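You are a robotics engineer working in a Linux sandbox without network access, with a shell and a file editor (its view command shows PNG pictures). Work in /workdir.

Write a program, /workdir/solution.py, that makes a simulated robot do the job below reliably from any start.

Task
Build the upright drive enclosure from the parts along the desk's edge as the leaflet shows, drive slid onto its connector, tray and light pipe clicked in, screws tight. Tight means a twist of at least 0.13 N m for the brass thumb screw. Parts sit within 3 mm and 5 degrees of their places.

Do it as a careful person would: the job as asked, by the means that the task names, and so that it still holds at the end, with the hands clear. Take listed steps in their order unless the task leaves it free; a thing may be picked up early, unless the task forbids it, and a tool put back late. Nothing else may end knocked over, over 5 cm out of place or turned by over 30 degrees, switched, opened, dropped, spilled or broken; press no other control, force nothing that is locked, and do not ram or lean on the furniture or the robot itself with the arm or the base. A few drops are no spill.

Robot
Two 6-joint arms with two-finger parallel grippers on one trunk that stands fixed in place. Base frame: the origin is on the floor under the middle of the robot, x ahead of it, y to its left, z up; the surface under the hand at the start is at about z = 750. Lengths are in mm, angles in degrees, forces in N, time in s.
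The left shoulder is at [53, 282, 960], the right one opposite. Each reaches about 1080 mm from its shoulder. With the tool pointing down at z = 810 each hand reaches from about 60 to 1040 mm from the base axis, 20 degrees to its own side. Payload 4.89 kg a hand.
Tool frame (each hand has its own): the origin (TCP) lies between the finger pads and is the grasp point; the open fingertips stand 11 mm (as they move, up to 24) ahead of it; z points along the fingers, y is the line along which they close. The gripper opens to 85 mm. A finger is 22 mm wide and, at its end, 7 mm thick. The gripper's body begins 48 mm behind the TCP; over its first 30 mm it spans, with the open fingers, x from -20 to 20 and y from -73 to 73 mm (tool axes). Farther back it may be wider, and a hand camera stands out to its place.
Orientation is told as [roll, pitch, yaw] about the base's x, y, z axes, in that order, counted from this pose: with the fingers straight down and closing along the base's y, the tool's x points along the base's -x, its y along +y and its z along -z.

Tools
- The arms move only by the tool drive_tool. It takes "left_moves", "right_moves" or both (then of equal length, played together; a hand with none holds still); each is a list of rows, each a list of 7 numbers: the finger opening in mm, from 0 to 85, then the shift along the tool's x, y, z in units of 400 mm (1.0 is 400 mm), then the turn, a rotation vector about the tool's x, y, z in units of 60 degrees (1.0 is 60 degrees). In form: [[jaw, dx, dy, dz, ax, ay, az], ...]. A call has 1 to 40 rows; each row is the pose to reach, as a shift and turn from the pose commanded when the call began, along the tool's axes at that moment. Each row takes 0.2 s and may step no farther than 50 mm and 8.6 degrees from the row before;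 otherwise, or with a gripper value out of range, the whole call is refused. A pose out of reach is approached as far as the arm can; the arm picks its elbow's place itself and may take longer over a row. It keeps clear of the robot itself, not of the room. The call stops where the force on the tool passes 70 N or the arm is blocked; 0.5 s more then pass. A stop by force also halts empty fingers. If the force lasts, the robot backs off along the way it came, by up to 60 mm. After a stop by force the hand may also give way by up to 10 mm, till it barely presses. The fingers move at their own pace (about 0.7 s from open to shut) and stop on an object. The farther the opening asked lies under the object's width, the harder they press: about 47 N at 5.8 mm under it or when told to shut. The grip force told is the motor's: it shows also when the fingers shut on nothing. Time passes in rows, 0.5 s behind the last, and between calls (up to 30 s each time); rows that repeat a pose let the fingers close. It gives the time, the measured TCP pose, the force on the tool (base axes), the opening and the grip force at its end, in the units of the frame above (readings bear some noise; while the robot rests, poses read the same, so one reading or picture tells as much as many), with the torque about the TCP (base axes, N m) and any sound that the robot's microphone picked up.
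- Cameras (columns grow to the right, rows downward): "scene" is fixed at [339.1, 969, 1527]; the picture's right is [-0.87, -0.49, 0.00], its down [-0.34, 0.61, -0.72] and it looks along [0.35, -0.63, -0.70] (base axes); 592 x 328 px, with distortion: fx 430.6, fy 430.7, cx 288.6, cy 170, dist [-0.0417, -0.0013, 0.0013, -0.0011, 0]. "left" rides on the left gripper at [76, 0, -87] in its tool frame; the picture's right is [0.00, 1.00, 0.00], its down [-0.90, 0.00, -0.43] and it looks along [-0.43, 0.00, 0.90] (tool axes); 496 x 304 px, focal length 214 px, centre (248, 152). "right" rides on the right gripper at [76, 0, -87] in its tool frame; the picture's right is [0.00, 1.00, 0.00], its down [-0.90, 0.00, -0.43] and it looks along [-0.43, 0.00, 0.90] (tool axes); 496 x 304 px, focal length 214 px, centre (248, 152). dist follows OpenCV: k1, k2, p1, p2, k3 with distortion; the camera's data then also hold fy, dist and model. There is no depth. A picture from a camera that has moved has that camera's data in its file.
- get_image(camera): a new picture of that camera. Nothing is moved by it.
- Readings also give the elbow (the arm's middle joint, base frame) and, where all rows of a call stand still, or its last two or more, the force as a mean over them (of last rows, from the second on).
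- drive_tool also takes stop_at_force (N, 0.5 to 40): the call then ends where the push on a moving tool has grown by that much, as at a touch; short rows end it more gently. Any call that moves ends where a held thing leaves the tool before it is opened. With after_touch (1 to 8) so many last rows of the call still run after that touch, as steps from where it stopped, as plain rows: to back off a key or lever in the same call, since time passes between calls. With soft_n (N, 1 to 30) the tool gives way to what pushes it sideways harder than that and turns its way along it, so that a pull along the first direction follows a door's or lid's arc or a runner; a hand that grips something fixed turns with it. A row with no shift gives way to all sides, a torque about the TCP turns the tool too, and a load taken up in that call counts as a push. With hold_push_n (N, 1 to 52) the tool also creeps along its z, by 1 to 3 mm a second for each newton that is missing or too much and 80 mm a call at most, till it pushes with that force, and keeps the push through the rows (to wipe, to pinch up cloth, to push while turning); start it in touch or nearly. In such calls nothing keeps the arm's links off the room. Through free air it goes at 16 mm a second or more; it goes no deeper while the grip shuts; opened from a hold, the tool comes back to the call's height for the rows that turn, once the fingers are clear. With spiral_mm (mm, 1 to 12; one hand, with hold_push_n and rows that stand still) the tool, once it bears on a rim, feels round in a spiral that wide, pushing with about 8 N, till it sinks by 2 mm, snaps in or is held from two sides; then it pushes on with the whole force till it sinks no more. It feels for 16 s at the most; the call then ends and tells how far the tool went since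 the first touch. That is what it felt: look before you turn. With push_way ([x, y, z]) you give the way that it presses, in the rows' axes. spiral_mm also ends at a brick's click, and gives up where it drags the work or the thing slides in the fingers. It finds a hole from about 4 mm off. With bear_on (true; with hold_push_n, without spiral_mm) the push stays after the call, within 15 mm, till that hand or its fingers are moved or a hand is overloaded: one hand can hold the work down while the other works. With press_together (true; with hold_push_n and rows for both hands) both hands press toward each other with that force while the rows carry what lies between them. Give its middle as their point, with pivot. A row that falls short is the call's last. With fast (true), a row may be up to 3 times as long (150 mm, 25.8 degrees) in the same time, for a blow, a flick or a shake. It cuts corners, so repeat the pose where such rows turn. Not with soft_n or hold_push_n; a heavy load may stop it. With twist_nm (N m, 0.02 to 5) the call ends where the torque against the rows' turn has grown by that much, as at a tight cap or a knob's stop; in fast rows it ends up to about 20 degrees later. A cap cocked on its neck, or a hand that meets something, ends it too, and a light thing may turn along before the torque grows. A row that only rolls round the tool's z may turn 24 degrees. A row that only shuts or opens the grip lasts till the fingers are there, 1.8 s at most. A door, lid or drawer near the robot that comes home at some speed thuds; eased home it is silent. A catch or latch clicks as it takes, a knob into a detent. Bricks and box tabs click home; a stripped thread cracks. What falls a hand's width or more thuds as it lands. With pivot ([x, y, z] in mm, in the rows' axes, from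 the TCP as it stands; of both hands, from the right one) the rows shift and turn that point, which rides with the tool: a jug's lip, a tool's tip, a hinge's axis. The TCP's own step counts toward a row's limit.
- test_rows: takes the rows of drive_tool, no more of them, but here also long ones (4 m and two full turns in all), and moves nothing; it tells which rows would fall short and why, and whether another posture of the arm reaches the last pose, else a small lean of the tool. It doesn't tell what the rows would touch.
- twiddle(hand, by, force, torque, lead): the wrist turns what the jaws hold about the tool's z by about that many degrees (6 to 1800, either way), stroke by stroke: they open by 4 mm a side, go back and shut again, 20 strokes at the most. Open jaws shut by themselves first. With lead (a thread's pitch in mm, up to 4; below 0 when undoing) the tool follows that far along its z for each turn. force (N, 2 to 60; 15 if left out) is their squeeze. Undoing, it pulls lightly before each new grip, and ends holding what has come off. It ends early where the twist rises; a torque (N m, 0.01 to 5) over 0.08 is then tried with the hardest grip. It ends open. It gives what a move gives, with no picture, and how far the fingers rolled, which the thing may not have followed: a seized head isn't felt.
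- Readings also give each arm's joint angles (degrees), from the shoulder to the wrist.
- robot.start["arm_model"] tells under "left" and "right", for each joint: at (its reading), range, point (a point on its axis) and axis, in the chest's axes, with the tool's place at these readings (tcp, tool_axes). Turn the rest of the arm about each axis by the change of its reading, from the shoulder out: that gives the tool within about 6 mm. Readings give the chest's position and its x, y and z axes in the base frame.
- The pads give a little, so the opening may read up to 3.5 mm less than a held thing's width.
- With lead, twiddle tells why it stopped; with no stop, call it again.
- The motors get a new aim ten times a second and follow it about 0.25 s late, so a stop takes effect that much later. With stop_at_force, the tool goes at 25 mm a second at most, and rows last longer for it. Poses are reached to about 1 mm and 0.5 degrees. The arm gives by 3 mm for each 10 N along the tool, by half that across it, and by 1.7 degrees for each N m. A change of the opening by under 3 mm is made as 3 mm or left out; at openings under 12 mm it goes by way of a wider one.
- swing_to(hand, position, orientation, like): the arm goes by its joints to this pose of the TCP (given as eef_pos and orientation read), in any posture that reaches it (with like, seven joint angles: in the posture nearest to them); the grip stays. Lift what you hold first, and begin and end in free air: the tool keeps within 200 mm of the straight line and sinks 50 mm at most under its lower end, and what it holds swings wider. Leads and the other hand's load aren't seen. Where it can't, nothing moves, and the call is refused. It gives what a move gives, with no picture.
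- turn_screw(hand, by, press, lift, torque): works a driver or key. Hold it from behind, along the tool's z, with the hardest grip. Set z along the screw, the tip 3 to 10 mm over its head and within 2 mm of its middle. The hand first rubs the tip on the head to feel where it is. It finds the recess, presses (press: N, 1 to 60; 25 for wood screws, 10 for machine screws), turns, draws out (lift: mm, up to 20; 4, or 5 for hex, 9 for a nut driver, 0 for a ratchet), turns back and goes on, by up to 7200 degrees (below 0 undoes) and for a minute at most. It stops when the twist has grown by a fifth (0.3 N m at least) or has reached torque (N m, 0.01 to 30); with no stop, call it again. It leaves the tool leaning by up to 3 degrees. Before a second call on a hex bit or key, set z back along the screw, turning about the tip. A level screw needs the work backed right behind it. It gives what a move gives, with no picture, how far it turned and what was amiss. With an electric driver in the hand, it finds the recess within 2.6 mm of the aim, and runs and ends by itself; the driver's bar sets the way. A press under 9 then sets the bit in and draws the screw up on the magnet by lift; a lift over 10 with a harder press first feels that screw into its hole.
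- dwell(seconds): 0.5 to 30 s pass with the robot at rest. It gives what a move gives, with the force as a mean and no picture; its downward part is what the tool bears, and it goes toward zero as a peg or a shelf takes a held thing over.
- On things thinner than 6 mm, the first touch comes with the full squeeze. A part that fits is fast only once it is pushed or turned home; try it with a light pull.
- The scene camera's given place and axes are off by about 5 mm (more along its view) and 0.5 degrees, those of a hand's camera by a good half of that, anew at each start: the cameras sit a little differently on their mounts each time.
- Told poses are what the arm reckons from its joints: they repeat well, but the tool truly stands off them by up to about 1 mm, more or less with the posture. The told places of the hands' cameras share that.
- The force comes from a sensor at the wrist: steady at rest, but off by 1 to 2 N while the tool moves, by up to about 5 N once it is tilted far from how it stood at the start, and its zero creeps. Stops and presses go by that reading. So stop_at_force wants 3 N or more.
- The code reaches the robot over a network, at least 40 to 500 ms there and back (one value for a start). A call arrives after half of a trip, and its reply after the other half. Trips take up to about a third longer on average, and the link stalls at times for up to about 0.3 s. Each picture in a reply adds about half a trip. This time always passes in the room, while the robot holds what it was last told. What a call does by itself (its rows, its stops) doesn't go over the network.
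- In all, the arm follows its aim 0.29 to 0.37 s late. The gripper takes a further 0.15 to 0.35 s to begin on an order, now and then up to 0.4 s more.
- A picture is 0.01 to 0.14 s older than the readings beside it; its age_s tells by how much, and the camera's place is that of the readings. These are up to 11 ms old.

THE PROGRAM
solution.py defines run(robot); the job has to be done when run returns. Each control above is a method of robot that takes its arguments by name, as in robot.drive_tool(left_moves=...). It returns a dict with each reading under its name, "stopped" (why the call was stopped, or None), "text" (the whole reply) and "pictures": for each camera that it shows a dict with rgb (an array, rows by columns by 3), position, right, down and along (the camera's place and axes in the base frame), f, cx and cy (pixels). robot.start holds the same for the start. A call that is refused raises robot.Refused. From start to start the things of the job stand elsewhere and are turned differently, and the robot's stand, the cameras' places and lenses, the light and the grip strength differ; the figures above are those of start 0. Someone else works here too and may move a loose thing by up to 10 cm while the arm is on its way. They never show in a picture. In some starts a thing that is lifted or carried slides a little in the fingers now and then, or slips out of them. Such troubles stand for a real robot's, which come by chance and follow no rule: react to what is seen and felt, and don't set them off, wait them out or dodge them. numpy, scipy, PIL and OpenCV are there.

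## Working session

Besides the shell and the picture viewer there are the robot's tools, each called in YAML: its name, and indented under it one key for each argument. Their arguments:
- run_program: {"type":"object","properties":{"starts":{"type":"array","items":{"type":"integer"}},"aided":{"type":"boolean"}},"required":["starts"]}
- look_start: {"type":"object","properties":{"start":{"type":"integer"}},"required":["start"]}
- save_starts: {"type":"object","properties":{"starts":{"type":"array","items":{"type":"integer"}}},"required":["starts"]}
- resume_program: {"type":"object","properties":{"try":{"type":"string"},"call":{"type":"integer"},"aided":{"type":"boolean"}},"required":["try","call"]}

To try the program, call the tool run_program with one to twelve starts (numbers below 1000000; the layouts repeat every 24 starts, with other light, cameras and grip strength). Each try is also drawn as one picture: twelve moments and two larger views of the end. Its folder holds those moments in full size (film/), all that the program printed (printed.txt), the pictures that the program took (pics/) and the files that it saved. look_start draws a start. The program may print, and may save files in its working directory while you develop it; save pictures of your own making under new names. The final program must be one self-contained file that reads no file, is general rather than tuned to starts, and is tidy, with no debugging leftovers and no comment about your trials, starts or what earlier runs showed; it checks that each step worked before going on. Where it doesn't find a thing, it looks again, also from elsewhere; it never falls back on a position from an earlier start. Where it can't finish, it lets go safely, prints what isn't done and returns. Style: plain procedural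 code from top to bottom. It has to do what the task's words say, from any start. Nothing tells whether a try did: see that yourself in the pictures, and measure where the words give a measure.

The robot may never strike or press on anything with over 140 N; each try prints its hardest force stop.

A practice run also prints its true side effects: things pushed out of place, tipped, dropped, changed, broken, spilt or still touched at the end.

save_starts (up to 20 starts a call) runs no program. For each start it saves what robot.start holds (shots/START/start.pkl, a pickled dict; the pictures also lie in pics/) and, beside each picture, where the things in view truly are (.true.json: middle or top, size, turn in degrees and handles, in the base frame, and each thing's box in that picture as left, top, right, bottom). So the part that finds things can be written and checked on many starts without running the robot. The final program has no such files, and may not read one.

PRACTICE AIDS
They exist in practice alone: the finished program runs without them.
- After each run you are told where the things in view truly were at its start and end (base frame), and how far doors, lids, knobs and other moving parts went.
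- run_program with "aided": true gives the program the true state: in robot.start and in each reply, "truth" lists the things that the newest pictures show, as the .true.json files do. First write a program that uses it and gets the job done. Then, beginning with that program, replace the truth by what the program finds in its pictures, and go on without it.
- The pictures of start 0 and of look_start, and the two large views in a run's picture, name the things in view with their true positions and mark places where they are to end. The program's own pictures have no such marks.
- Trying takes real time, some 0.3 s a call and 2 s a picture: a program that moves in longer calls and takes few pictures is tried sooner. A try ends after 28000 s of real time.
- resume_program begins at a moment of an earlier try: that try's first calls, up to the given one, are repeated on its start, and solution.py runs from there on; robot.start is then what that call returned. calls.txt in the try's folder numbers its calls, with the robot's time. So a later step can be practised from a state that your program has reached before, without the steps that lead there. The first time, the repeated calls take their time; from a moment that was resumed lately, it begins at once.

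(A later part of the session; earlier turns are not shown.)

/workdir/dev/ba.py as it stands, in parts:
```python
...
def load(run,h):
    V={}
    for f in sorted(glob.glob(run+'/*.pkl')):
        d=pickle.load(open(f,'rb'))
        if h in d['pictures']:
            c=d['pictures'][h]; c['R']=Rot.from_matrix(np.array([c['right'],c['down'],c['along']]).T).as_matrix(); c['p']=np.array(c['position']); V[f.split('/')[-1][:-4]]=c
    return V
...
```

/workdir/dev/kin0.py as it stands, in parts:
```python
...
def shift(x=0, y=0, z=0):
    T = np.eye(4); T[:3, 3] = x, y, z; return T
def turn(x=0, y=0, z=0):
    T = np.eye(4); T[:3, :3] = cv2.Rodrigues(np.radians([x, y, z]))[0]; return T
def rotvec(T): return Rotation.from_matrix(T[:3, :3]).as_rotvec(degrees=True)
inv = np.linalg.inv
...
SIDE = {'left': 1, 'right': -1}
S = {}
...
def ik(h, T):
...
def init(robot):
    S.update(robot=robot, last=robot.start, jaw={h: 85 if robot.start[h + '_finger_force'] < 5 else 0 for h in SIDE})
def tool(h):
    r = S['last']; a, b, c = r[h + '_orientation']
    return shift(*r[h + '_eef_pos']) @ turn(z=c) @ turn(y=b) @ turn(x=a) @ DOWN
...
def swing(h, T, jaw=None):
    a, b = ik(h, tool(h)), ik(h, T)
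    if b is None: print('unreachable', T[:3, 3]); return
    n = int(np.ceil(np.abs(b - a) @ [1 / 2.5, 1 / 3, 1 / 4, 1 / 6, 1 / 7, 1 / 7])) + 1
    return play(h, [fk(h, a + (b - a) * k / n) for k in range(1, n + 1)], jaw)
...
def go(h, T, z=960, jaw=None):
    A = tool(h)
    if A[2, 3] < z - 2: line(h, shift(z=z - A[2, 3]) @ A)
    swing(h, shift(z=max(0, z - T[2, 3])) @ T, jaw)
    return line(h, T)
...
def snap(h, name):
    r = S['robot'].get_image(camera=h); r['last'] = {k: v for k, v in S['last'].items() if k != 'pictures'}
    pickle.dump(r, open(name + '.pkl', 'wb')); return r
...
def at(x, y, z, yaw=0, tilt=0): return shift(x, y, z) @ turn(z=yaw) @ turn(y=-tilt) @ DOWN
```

View /workdir/v/a.png

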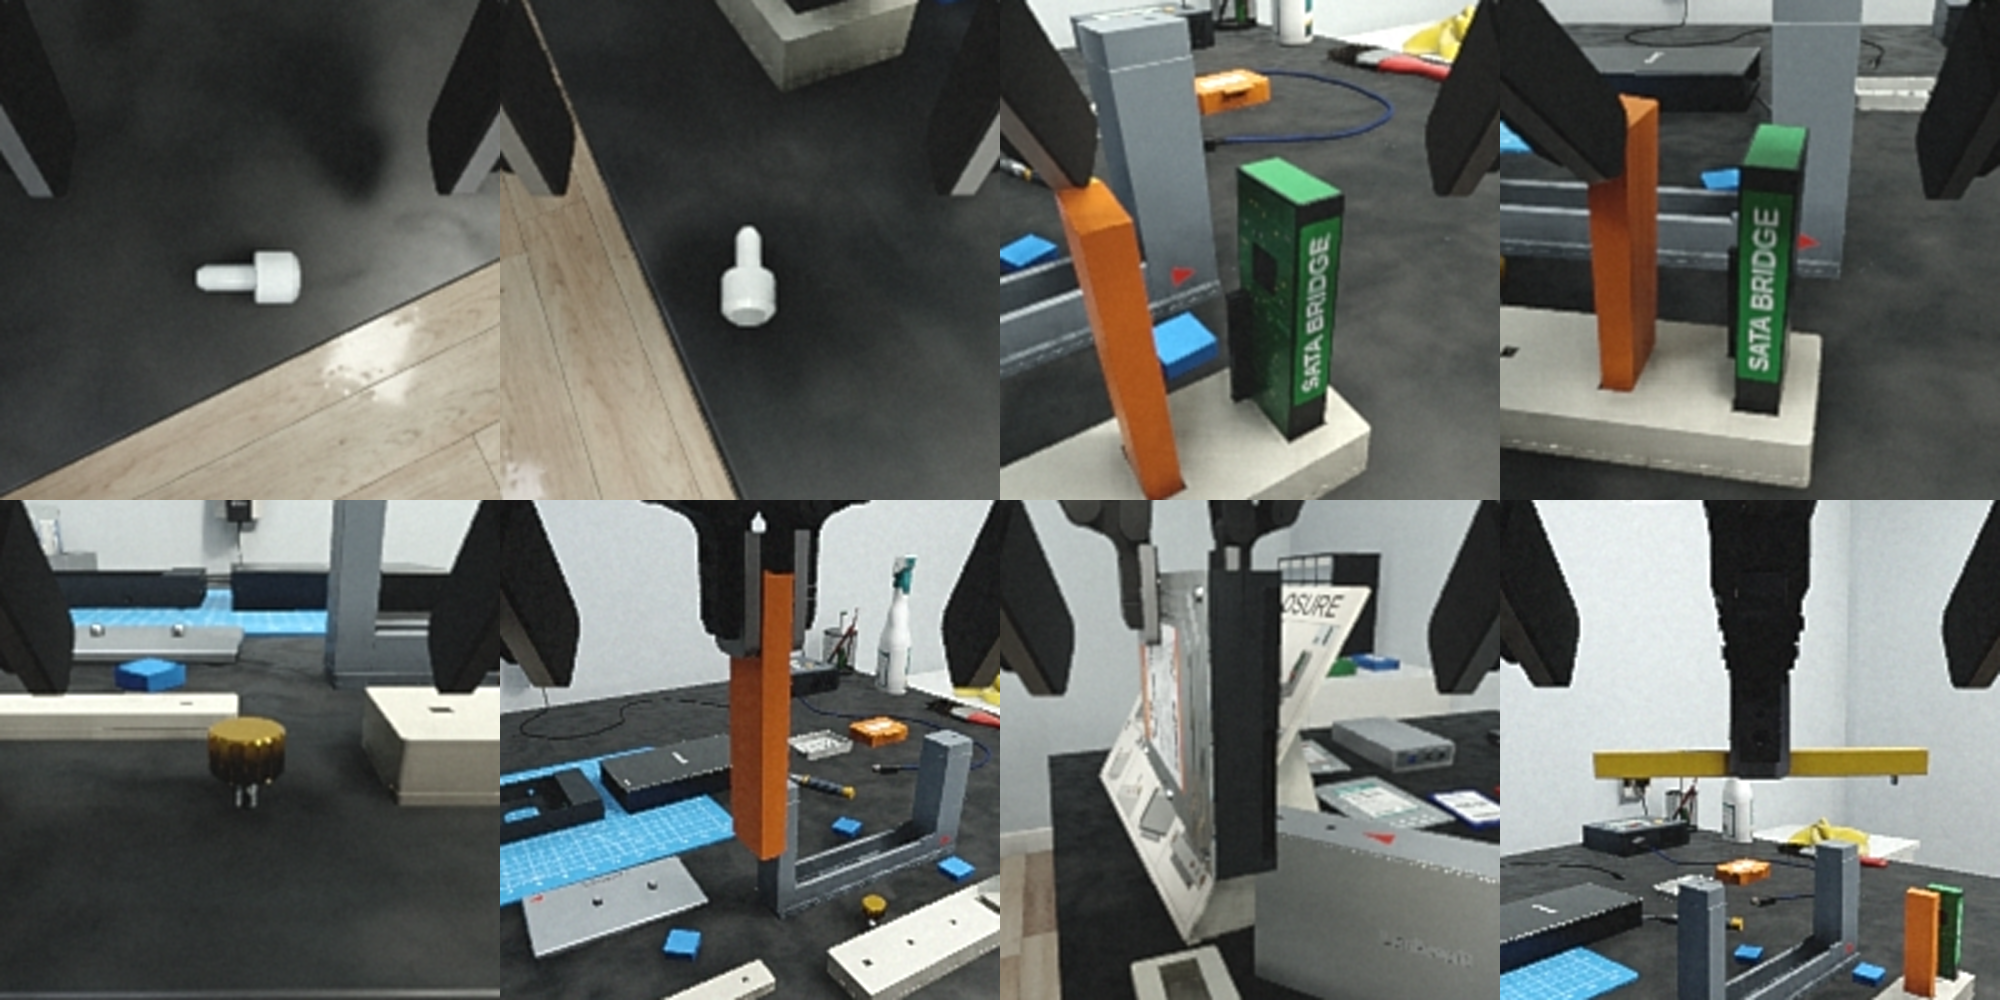

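View /workdir/v/b.png

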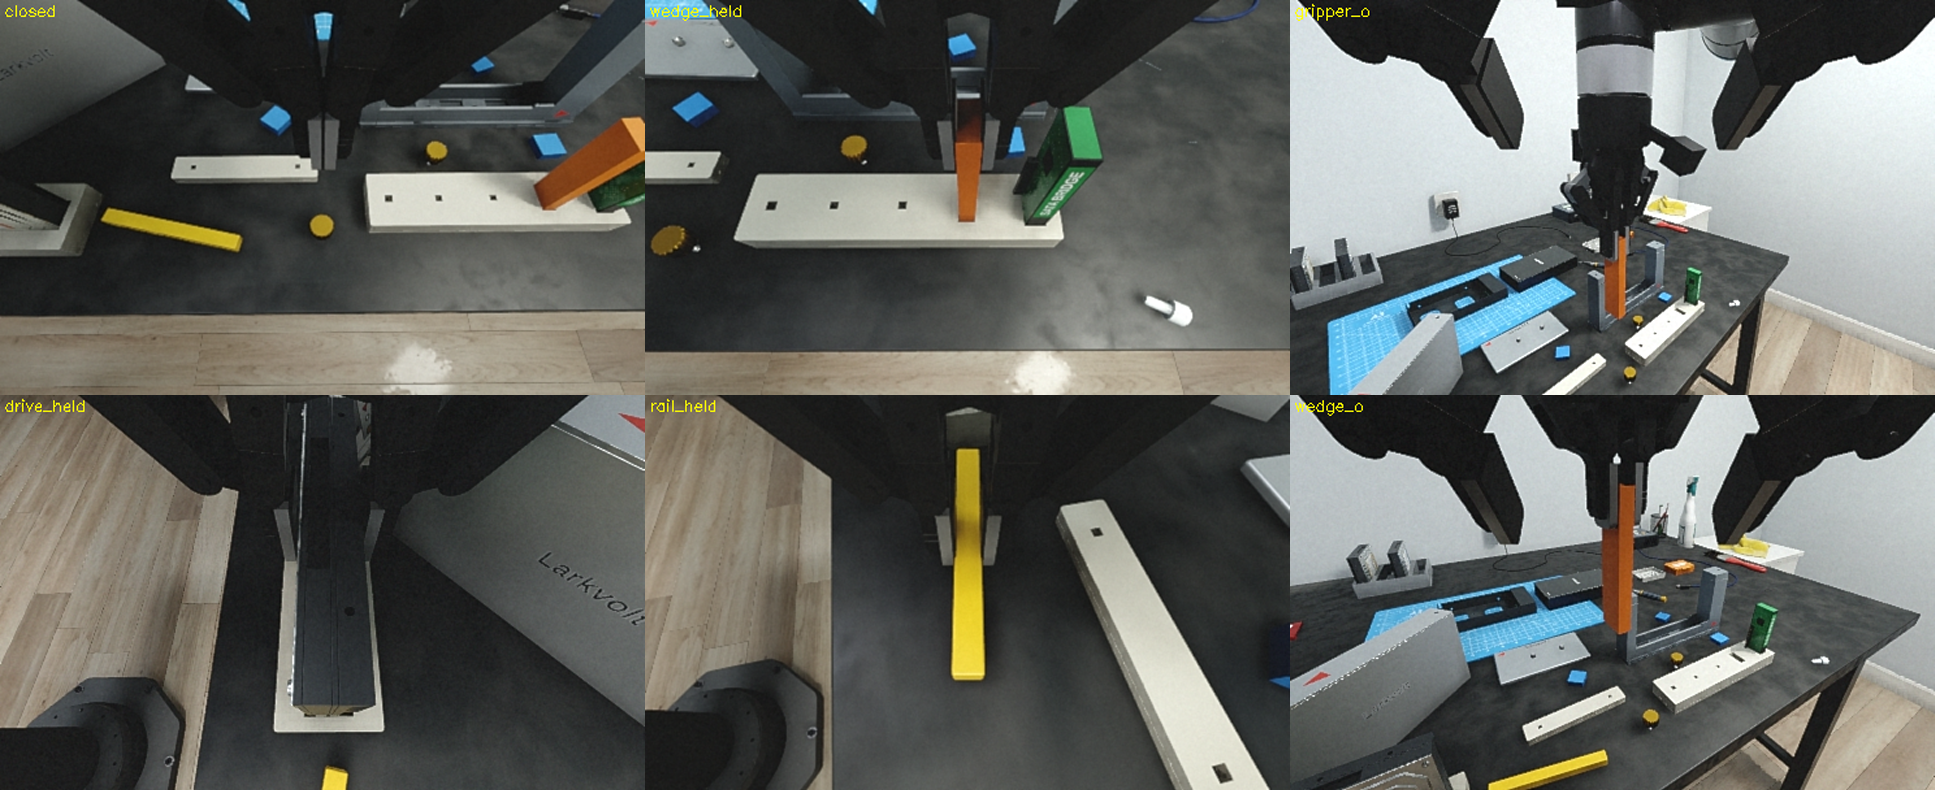

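```bash
cd /workdir; cat > dev/t4.py <<'E'
def run(robot):
    init(robot); h = 'right'
    swing(h, at(700, -150, 950))
    C = [tool(h)]; log = []
    def step(tag, d, n=1, hold=0, **kw):
        d = np.array(d, float)
        rows = [[85., *(d[:3] / 400 * k / n), *(d[3:] / 60 * k / n)] for k in range(1, n + 1)]
        S['last'] = robot.drive_tool(right_moves=[[float(v) for v in r] for r in rows + rows[-1:] * hold], **kw)
        C[0] = C[0] @ shift(*d[:3]) @ turn(*d[3:]); E = inv(C[0]) @ tool(h)
        print(tag, d[np.abs(d) > 0], '|', E[:3, 3].round(1), rotvec(E).round(1))
    for i in range(8): step('z', [0, 0, 4 * (-1) ** i, 0, 0, 0])
    for i in range(4): step('zh', [0, 0, 4 * (-1) ** i, 0, 0, 0], 1, 6)
    for i in range(4): step('zf', [0, 0, 4 * (-1) ** i, 0, 0, 0], 8, stop_at_force=5)
    for i in range(12): step('x', [0.25, 0, 0, 0, 0, 0])
    for i in range(10): step('rz', [0, 0, 0, 0, 0, 0.15])
    for i in range(10): step('xz', [0.25, 0, 4 * (-1) ** i, 0, 0, 0])
    for i in range(8): step('rzz', [0, 0, 4 * (-1) ** i, 0, 0, 0.15])
    for i in range(6): step('big', np.array([30, 20, 10, 5, 5, 5]) * (-1) ** i, 3)
    print(S['last']['pictures'].keys())
E
cat dev/kin0.py dev/t4.py > solution.py
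```

```text
(no output)
```

run_program:
  starts: [19]

```text
start 19: the program ran to its end; ended at 90 s after 63 calls; force stops 0; side effects: none; picture: runs/009_start19/film.png
truly, at the start (base frame, mm): enclosure stand middle [845.0, -56.0, 758.0], turned 88.0 degrees; damper pad middle [763.0, -87.0, 755.0], turned 142.0 degrees; damper pad middle [845.0, -324.0, 755.0], turned 114.0 degrees; damper pad middle [726.0, -365.0, 755.0], turned -175.0 degrees; bridge board middle [662.0, -376.0, 802.0], turned 0.0 degrees; locking wedge middle [662.0, -330.0, 806.0], turned -90.0 degrees; drive rail middle [639.0, -2.0, 757.0], turned -102.0 degrees; upright sleeve middle [796.0, 155.0, 810.0], turned 133.0 degrees; upright tray middle [775.0, -288.0, 813.0], turned -90.0 degrees; archive drive middle [649.0, 159.0, 805.0], turned -1.0 degrees; brass thumb screw middle [711.0, -244.0, 761.0], turned -50.0 degrees; brass thumb screw middle [637.0, -134.0, 761.0], turned 6.0 degrees; light pipe middle [595.0, -459.0, 756.0], turned 65.0 degrees; archive drive holder middle [649.0, 159.0, 761.0], turned -91.0 degrees; enclosure parts holder middle [662.0, -285.0, 760.0], turned -90.0 degrees; rail holder middle [702.0, -60.0, 755.0], turned -90.0 degrees
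truly, at the end (base frame, mm): enclosure stand middle [845.0, -56.0, 758.0], turned 88.0 degrees; damper pad middle [763.0, -87.0, 755.0], turned 142.0 degrees; damper pad middle [845.0, -324.0, 755.0], turned 114.0 degrees; damper pad middle [726.0, -365.0, 755.0], turned -175.0 degrees; bridge board middle [662.0, -376.0, 802.0], turned 0.0 degrees; locking wedge middle [662.0, -330.0, 806.0], turned -90.0 degrees; drive rail middle [639.0, -2.0, 757.0], turned -102.0 degrees; upright sleeve middle [796.0, 155.0, 810.0], turned 133.0 degrees; upright tray middle [775.0, -288.0, 813.0], turned -90.0 degrees; archive drive middle [649.0, 159.0, 805.0], turned -1.0 degrees; brass thumb screw middle [711.0, -244.0, 761.0], turned -50.0 degrees; brass thumb screw middle [637.0, -134.0, 761.0], turned 6.0 degrees; light pipe middle [595.0, -459.0, 756.0], turned 65.0 degrees; rail holder middle [702.0, -60.0, 755.0], turned -90.0 degrees; enclosure parts holder middle [662.0, -285.0, 760.0], turned -90.0 degrees; archive drive holder middle [649.0, 159.0, 761.0], turned -91.0 degrees
] [ 0. -0.  0.]
zh [-4.] | [-0.  -0.5 -0.1] [ 0. -0.  0.]
zf [4.] | [ 0.2 -0.5 -0.2] [ 0. -0.  0.]
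zf [-4.] | [-0.  -0.3 -0.2] [ 0. -0.  0.]
zf [4.] | [-0.1 -0.7 -1. ] [ 0. -0.  0.]
zf [-4.] | [ 0.1 -0.5 -0.2] [ 0. -0.  0.]
x [0.25] | [-0.2 -0.5 -0.1] [ 0. -0.  0.]
x [0.25] | [-0.4 -0.5 -0.1] [ 0. -0.  0.]
x [0.25] | [-0.7 -0.5 -0.1] [ 0. -0.  0.]
x [0.25] | [-0.3 -1.5 -0.8] [ 0. -0.  0.]
x [0.25] | [-0.7 -1.5 -0.8] [ 0. -0.  0.]
x [0.25] | [-0.  -0.7 -0.9] [ 0. -0.  0.]
x [0.25] | [-0.3 -0.8 -0.9] [ 0. -0.  0.]
x [0.25] | [-0.5 -0.7 -0.9] [ 0. -0.  0.]
x [0.25] | [-0.8 -0.8 -0.9] [ 0. -0.  0.]
x [0.25] | [-1.  -0.8 -0.9] [ 0. -0.  0.]
x [0.25] | [-1.3 -0.8 -0.9] [ 0. -0.  0.]
x [0.25] | [-0.  -0.9 -1.1] [ 0. -0.  0.]
rz [0.15] | [-0. -1. -1.] [ 0.  -0.  -0.1]
rz [0.15] | [-0.  -0.9 -1. ] [-0.   0.  -0.3]
rz [0.15] | [-0. -1. -1.] [ 0. -0.  0.]
rz [0.15] | [-0. -1. -1.] [ 0.  -0.  -0.1]
rz [0.15] | [-0. -1. -1.] [ 0.  -0.  -0.3]
rz [0.15] | [-0. -1. -1.] [ 0.  -0.   0.1]
rz [0.15] | [-0. -1. -1.] [ 0.  -0.  -0.1]
rz [0.15] | [-0. -1. -1.] [ 0.  -0.  -0.2]
rz [0.15] | [-0.4 -0.9  0.3] [ 0.  -0.   0.1]
rz [0.15] | [-0.3 -0.9  0.3] [ 0. -0. -0.]
xz [0.25 4.  ] | [-0.3 -1.1 -0.8] [ 0. -0. -0.]
xz [ 0.25 -4.  ] | [-0.6 -1.  -0.3] [ 0. -0. -0.]
xz [0.25 4.  ] | [-1.  -0.9 -0.1] [ 0. -0. -0.]
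xz [ 0.25 -4.  ] | [-1.1 -0.9 -0.1] [ 0. -0. -0.]
xz [0.25 4.  ] | [-1.6 -0.8 -0.3] [ 0. -0. -0.]
xz [ 0.25 -4.  ] | [-0.6 -0.2 -0.5] [ 0. -0. -0.]
xz [0.25 4.  ] | [-0.4 -0.8 -0.4] [ 0. -0. -0.]
xz [ 0.25 -4.  ] | [-0.9 -0.6 -0.7] [ 0. -0. -0.]
xz [0.25 4.  ] | [-1.  -0.8 -0.5] [ 0. -0. -0.]
xz [ 0.25 -4.  ] | [-1.4 -1.  -0.9] [ 0. -0. -0.]
rzz [4.   0.15] | [-1.3 -0.9 -0.7] [ 0.  -0.  -0.2]
rzz [-4.    0.15] | [-1.3 -0.9 -0. ] [ 0.  -0.  -0.3]
rzz [4.   0.15] | [-1.2 -0.8  0.2] [ 0. -0.  0.]
rzz [-4.    0.15] | [-1.3 -1.1 -0.4] [ 0.  -0.  -0.1]
rzz [4.   0.15] | [-1.4 -1.  -0.4] [ 0.  -0.  -0.3]
rzz [-4.    0.15] | [-1.4 -1.  -0.4] [ 0.  -0.   0.1]
rzz [4.   0.15] | [-1.3 -0.8 -0.5] [ 0.  -0.  -0.1]
rzz [-4.    0.15] | [-1.4 -1.1 -0.9] [ 0.  -0.  -0.2]
big [30. 20. 10.  5.  5.  5.] | [-1.1 -0.5 -0.8] [ 0.   0.1 -0. ]
big [-30. -20. -10.  -5.  -5.  -5.] | [-1.5 -1.3 -0.7] [ 0.1  0.1 -0. ]
big [30. 20. 10.  5.  5.  5.] | [-0.5 -0.8 -0.3] [-0.1  0.2 -0. ]
big [-30. -20. -10.  -5.  -5.  -5.] | [-1.2 -0.7 -1.1] [ 0.2  0.3 -0. ]
big [30. 20. 10.  5.  5.  5.] | [-1.2 -0.9 -0.6] [ 0.   0.  -0.1]
big [-30. -20. -10.  -5.  -5.  -5.] | [-1.2 -0.9 -0.2] [ 0.2  0.1 -0. ]
dict_keys([])
```

```bash
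cd /workdir; head -22 runs/009_start19/printed.txt
```

```text
z [4.] | [-0.1 -0.3 -0.3] [ 0. -0.  0.]
z [-4.] | [-0.  -0.4 -0.4] [ 0. -0.  0.]
z [4.] | [ 0.1 -0.5 -0. ] [ 0. -0.  0.]
z [-4.] | [-0.  -0.4 -0.2] [ 0. -0.  0.]
z [4.] | [-0.1 -0.5 -0.1] [ 0. -0.  0.]
z [-4.] | [ 0.2 -0.5 -0.3] [ 0. -0.  0.]
z [4.] | [ 0.1 -0.6 -0.8] [ 0. -0.  0.]
z [-4.] | [ 0.2 -0.6 -0.3] [ 0. -0.  0.]
zh [4.] | [ 0.  -0.6 -0.9] [ 0. -0.  0.]
zh [-4.] | [-0.1 -0.7  0. ] [ 0. -0.  0.]
zh [4.] | [ 0.  -0.7 -0.9] [ 0. -0.  0.]
zh [-4.] | [-0.  -0.5 -0.1] [ 0. -0.  0.]
zf [4.] | [ 0.2 -0.5 -0.2] [ 0. -0.  0.]
zf [-4.] | [-0.  -0.3 -0.2] [ 0. -0.  0.]
zf [4.] | [-0.1 -0.7 -1. ] [ 0. -0.  0.]
zf [-4.] | [ 0.1 -0.5 -0.2] [ 0. -0.  0.]
x [0.25] | [-0.2 -0.5 -0.1] [ 0. -0.  0.]
x [0.25] | [-0.4 -0.5 -0.1] [ 0. -0.  0.]
x [0.25] | [-0.7 -0.5 -0.1] [ 0. -0.  0.]
x [0.25] | [-0.3 -1.5 -0.8] [ 0. -0.  0.]
x [0.25] | [-0.7 -1.5 -0.8] [ 0. -0.  0.]
x [0.25] | [-0.  -0.7 -0.9] [ 0. -0.  0.]
```

```bash
cd /workdir; cat > dev/t4.py <<'E'
def run(robot):
    init(robot); h = 'right'
    swing(h, at(700, -150, 950))
    C = [tool(h)]; log = []
    rng = np.random.default_rng(0); cur = np.zeros(3)
    for i in range(300):
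        t = rng.uniform(-2.5, 2.5, 3) if i < 200 else cur + [0.1, 0, 0] if i < 250 else cur + [0, 0.1, 0]
        S['last'] = robot.drive_tool(right_moves=[[85., *[float(v) for v in (t - cur) / 400], 0, 0, 0]]); cur = t
        log.append([*(C[0] @ shift(*t))[:3, 3], *S['last']['right_eef_pos'], *S['last']['right_orientation'], *S['last']['right_elbow']])
    np.save('log.npy', log)
E
cat dev/kin0.py dev/t4.py > solution.py
```

```text
(no output)
```

run_program:
  starts: [19]
  aided: true

```text
start 19: the program ran to its end; ended at 349 s after 301 calls; force stops 0; side effects: none; picture: runs/010_start19/film.png
truly, at the start (base frame, mm): enclosure stand middle [845.0, -56.0, 758.0], turned 88.0 degrees; damper pad middle [763.0, -87.0, 755.0], turned 142.0 degrees; damper pad middle [845.0, -324.0, 755.0], turned 114.0 degrees; damper pad middle [726.0, -365.0, 755.0], turned -175.0 degrees; bridge board middle [662.0, -376.0, 802.0], turned 0.0 degrees; locking wedge middle [662.0, -330.0, 806.0], turned -90.0 degrees; drive rail middle [639.0, -2.0, 757.0], turned -102.0 degrees; upright sleeve middle [796.0, 155.0, 810.0], turned 133.0 degrees; upright tray middle [775.0, -288.0, 813.0], turned -90.0 degrees; archive drive middle [649.0, 159.0, 805.0], turned -1.0 degrees; brass thumb screw middle [711.0, -244.0, 761.0], turned -50.0 degrees; brass thumb screw middle [637.0, -134.0, 761.0], turned 6.0 degrees; light pipe middle [595.0, -459.0, 756.0], turned 65.0 degrees; archive drive holder middle [649.0, 159.0, 761.0], turned -91.0 degrees; enclosure parts holder middle [662.0, -285.0, 760.0], turned -90.0 degrees; rail holder middle [702.0, -60.0, 755.0], turned -90.0 degrees
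truly, at the end (base frame, mm): enclosure stand middle [845.0, -56.0, 758.0], turned 88.0 degrees; damper pad middle [763.0, -87.0, 755.0], turned 142.0 degrees; damper pad middle [845.0, -324.0, 755.0], turned 114.0 degrees; damper pad middle [726.0, -365.0, 755.0], turned -175.0 degrees; bridge board middle [662.0, -376.0, 802.0], turned 0.0 degrees; locking wedge middle [662.0, -330.0, 806.0], turned -90.0 degrees; drive rail middle [639.0, -2.0, 757.0], turned -102.0 degrees; upright sleeve middle [796.0, 155.0, 810.0], turned 133.0 degrees; upright tray middle [775.0, -288.0, 813.0], turned -90.0 degrees; archive drive middle [649.0, 159.0, 805.0], turned -1.0 degrees; brass thumb screw middle [711.0, -244.0, 761.0], turned -50.0 degrees; brass thumb screw middle [637.0, -134.0, 761.0], turned 6.0 degrees; light pipe middle [595.0, -459.0, 756.0], turned 65.0 degrees; rail holder middle [702.0, -60.0, 755.0], turned -90.0 degrees; enclosure parts holder middle [662.0, -285.0, 760.0], turned -90.0 degrees; archive drive holder middle [649.0, 159.0, 761.0], turned -91.0 degrees
```

```bash
cd /workdir; python3 - <<'E'
import numpy as np,cv2
np.set_printoptions(precision=2,suppress=True,linewidth=200)
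L=np.load('runs/010_start19/log.npy'); c=L[:,:3]; m=L[:,3:6]; e=m-c; o=c[:200].mean(0)
print(e[:200].mean(0),e[:200].std(0),L[:,6:9].std(0))
d=np.diff(c,axis=0)[:199]; print(np.corrcoef(np.c_[e[1:200],np.sign(d)].T)[:3])
im=np.full((800,1500,3),255,np.uint8)
for k,(a,b) in enumerate([(0,1),(0,2),(1,2)]):
    for p in m[:200]-o: cv2.circle(im,(int(250+500*k+p[a]*60),int(220+p[b]*60)),2,(0,0,0),-1)
for k in range(3):
    for i in range(200,300): cv2.circle(im,((i-200)*14+20,int(620-(m[i,k]-m[200,k])*30)),3,tuple(255*(j==2-k) for j in range(3)),-1)
cv2.imwrite('v/a.png',im)
E
```

```text
[ 0.11 -1.42  0.31] [0.31 0.33 0.31] [0.   0.02 0.  ]
[[ 1.   -0.12  0.05 -0.08  0.06 -0.12]
 [-0.12  1.    0.13 -0.04 -0.06 -0.05]
 [ 0.05  0.13  1.   -0.08 -0.26 -0.18]]
```

View /workdir/v/a.png

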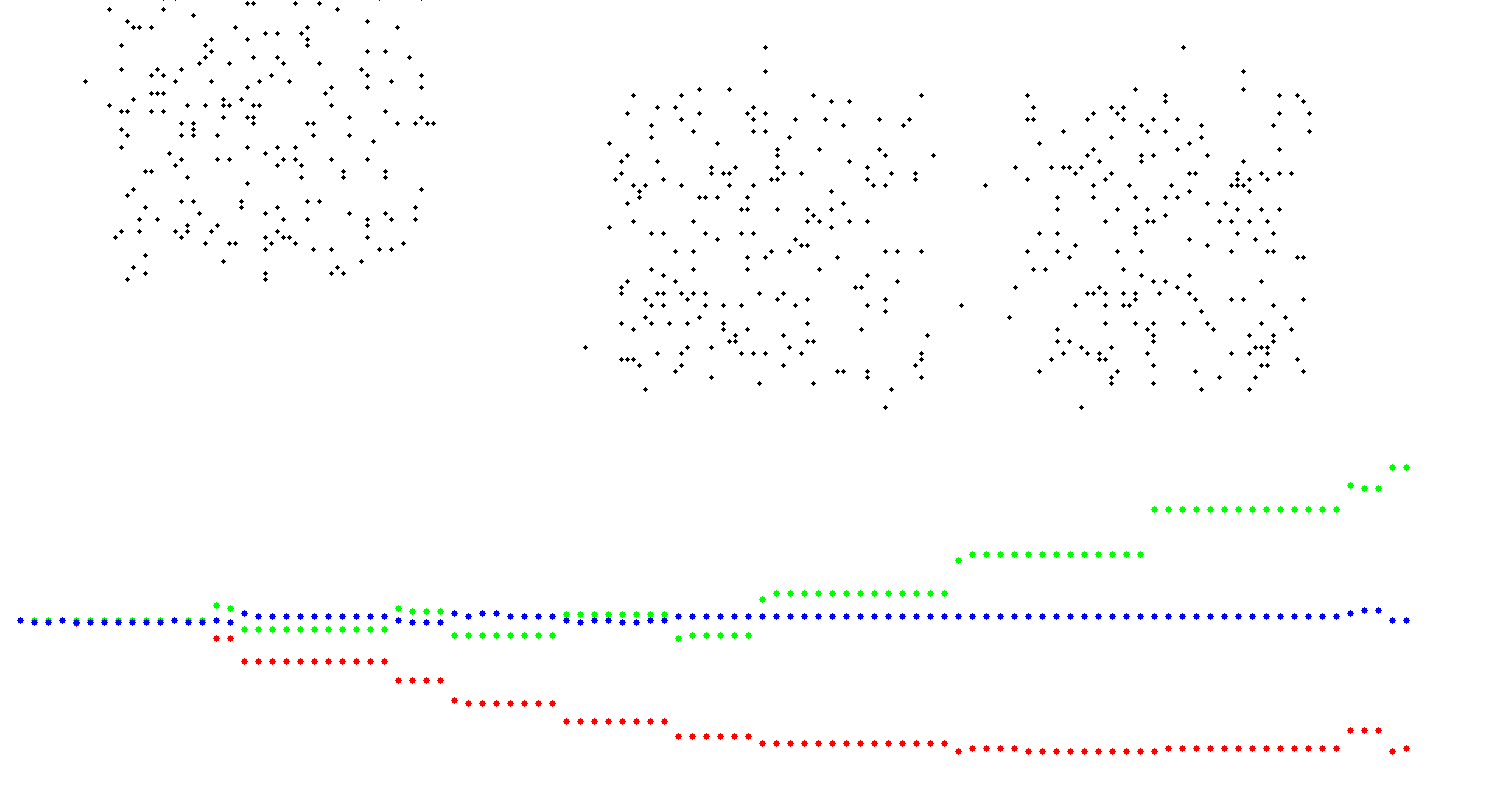

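```bash
cd /workdir; python3 - <<'E'
import numpy as np
from scipy.optimize import minimize
np.set_printoptions(precision=3,suppress=True,linewidth=200)
L=np.load('runs/010_start19/log.npy'); c=L[:200,:3]; m=L[:200,3:6]; m0=m-m.mean(0)
g=np.arange(-1.6,1.6,0.05); K=np.stack(np.meshgrid(g,g,g[g>-0.06]),-1).reshape(-1,3); K=K[np.linalg.norm(K,axis=1)>0.5]
P=np.concatenate([abs(np.exp(2j*np.pi*k@m0.T).mean(1)) for k in np.array_split(K,50)])
for i in range(7):
    k=K[P.argmax()]; o=minimize(lambda k:-abs(np.exp(2j*np.pi*m0@k).mean()),k); print(o.x,np.linalg.norm(o.x),-o.fun); P[np.linalg.norm(K-k,axis=1)<0.3]=0
print(L[:8])
E
```

```text
[0.61 0.71 0.02] 0.9364071974418053 0.2549987471511938
[-0.61 -0.71 -0.02] 0.9364072108737659 0.2549987471511939
[ 1.457  1.315 -0.05 ] 1.963213697646374 0.23884193968117023
[-1.457 -1.315  0.05 ] 1.9632137257884401 0.23884193968119438
[ 1.151 -0.264  0.125] 1.1871585348529552 0.24098725241708227
[-0.883 -0.371  0.157] 0.9705369781949913 0.23691655943151582
[0.551 1.416 0.922] 1.7770428898287218 0.23312681000718605
[[ 699.107 -149.951  952.193  699.    -150.9    952.5      0.      -0.2      0.     265.    -369.9   1329.   ]
 [ 702.225 -147.234  947.845  702.2   -148.2    948.3      0.      -0.2      0.     269.8   -369.    1326.   ]
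 [ 699.268 -147.653  949.68   699.1   -148.5    950.2      0.      -0.2      0.     267.    -369.    1327.9  ]
 [ 697.616 -147.221  952.379  697.8   -148.4    952.3      0.      -0.2      0.     264.9   -370.1   1328.9  ]
 [ 698.017 -151.132  948.745  697.8   -151.8    949.5      0.      -0.2      0.     264.8   -370.9   1328.9  ]
 [ 701.422 -146.984  949.698  701.    -148.1    949.7      0.      -0.2      0.     269.1   -369.1   1327.2  ]
 [ 700.793 -149.187  952.262  700.7   -150.2    952.6      0.      -0.2      0.     267.1   -370.    1327.9  ]
 [ 701.681 -147.947  949.171  701.9   -148.7    949.3      0.      -0.2      0.     269.    -369.    1327.   ]]
```

```bash
cd /workdir; python3 - <<'E'
import numpy as np
from scipy.optimize import minimize
np.set_printoptions(precision=2,suppress=True,linewidth=200)
L=np.load('runs/010_start19/log.npy'); c=L[:200,:3]; m=L[:200,3:6]; m0=np.diff(m,axis=0)
g=np.arange(-1.6,1.6,0.05); K=np.stack(np.meshgrid(g,g,g[g>-0.06]),-1).reshape(-1,3); K=K[np.linalg.norm(K,axis=1)>0.5]
P=np.concatenate([abs(np.exp(2j*np.pi*k@m0.T).mean(1)) for k in np.array_split(K,50)])
for i in range(5):
    k=K[P.argmax()]; o=minimize(lambda k:-abs(np.exp(2j*np.pi*m0@k).mean()),k); print(o.x,np.linalg.norm(o.x),-o.fun); P[np.linalg.norm(K-k,axis=1)<0.3]=0
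e=L[:,3:6]-L[:,:3]; e-=e[:200].mean(0)
print(np.percentile(np.linalg.norm(e[:200],axis=1),[5,25,50,75,95,100]),abs(e[:200]).max(0))
for i in range(201,300):
    d=L[i,3:6]-L[i-1,3:6]
    if np.linalg.norm(d)>0.25: print(i,e[i-1],d,e[i])
print([np.corrcoef(e[1:200,k],e[:199,k])[0,1] for k in range(3)])
E
```

```text
[0.6  0.72 0.01] 0.9382223422459086 0.5432038735803311
[-0.6  -0.72 -0.01] 0.9382223672460654 0.5432038735804495
[ 0.7  -0.63  0.01] 0.9469619509190965 0.49118250585479045
[-0.7   0.63 -0.01] 0.9469619530312076 0.4911825058546946
[0.02 0.01 0.93] 0.9348685838258326 0.4877683885182429
[0.2  0.36 0.49 0.66 0.84 1.23] [1.07 0.87 0.93]
214 [ 0.98  0.07 -0.18] [-0.6  0.5  0.1] [ 0.48  0.57 -0.08]
216 [ 0.58  0.47 -0.18] [-0.8 -0.7  0.3] [-0.12 -0.23  0.12]
227 [ 0.88 -0.23  0.02] [-0.6  0.7 -0.1] [ 0.38  0.47 -0.08]
231 [ 0.68  0.37 -0.18] [-0.7 -0.8  0.3] [ 0.08 -0.43  0.12]
239 [ 0.68 -0.43  0.03] [-0.6  0.7 -0.1] [ 0.18  0.27 -0.07]
247 [ 0.88  0.27 -0.07] [-0.5 -0.8  0.1] [ 0.48 -0.53  0.03]
253 [ 0.68 -0.73  0.03] [-0.2  1.2  0. ] [0.48 0.37 0.03]
267 [ 0.48 -0.73  0.03] [-0.3  1.1  0. ] [0.18 0.27 0.03]
281 [ 0.18 -0.83  0.03] [0.  1.5 0. ] [0.18 0.57 0.03]
295 [ 0.28 -0.73  0.03] [0.6 0.8 0.1] [ 0.88 -0.03  0.13]
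298 [ 0.88 -0.33  0.23] [-0.7  0.7 -0.3] [ 0.18  0.27 -0.07]
[np.float64(0.07921854896943466), np.float64(0.30370784160328196), np.float64(0.050942971978558585)]
```

```bash
cd /workdir
cat > dev/t5.py <<'E'
SURVEY = {'right': [(700, -500, 0, 0), (700, -260, 0, 0), (700, -20, 0, 0), (830, -60, 0, 10), (860, -300, 0, 5), (860, -540, 0, 5), (850, -400, -150, 0), (830, -150, -120, 0)],
          'left': [(680, 400, 0, 0), (700, 180, 0, 0), (830, 120, 0, 5), (870, 360, 0, 0), (870, 330, 150, 0), (820, 110, 120, 0), (740, 60, 90, 0)]}
def run(robot):
    init(robot)
    for h in SIDE:
        go(h, at(480, 480 * SIDE[h], 1080), 1080)
    for h in SIDE:
        for i, (x, y, yaw, tilt) in enumerate(SURVEY[h]):
            swing(h, at(x, y, 1060, yaw, tilt)); snap(h, f'{h}{i}')
        swing(h, at(480, 480 * SIDE[h], 1080), jaw=0); snap(h, f'{h}_shut')
E
cat dev/kin0.py dev/t5.py > solution.py; python3 - <<'E'
from solution import *
for h in SIDE:
    for x,y,yaw,t in SURVEY[h]: print(h,x,y,ik(h,at(x,y,1060,yaw,t)))
E
```

```text
left 680 400 [-10.63  16.3   83.39  99.68  90.   -10.63]
left 700 180 [ 9.25 25.15 71.11 96.26 90.    9.25]
left 830 120 [12.27 46.   38.54 89.42 91.06 12.22]
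left 870 360 [-5.26 47.41 34.62 82.03 90.   -5.26]
left 870 330 [ -3.12  48.08  33.41  81.49  90.   146.88]
left 820 110 [ 12.79  49.55  30.71  80.27  90.   132.79]
left 740 60 [ 17.87  38.71  49.77  88.48  90.   107.87]
right 700 -500 [-19.12  19.7   78.83  98.53  90.   -19.12]
right 700 -260 [ 2.32 21.75 75.98 97.73 90.    2.32]
right 700 -20 [21.78 36.15 54.02 90.17 90.   21.78]
right 830 -60 [16.82 47.19 38.01 94.77 92.88 16.57]
right 860 -300 [-1.03 42.18 45.27 92.45 89.91 -1.03]
right 860 -540 [-18.55  42.18  45.21  92.13  88.41 -18.48]
right 850 -400 [ -8.31  42.64  43.06  85.7   90.   141.69]
right 830 -150 [  9.87  48.32  32.97  81.29  90.   129.87]
```

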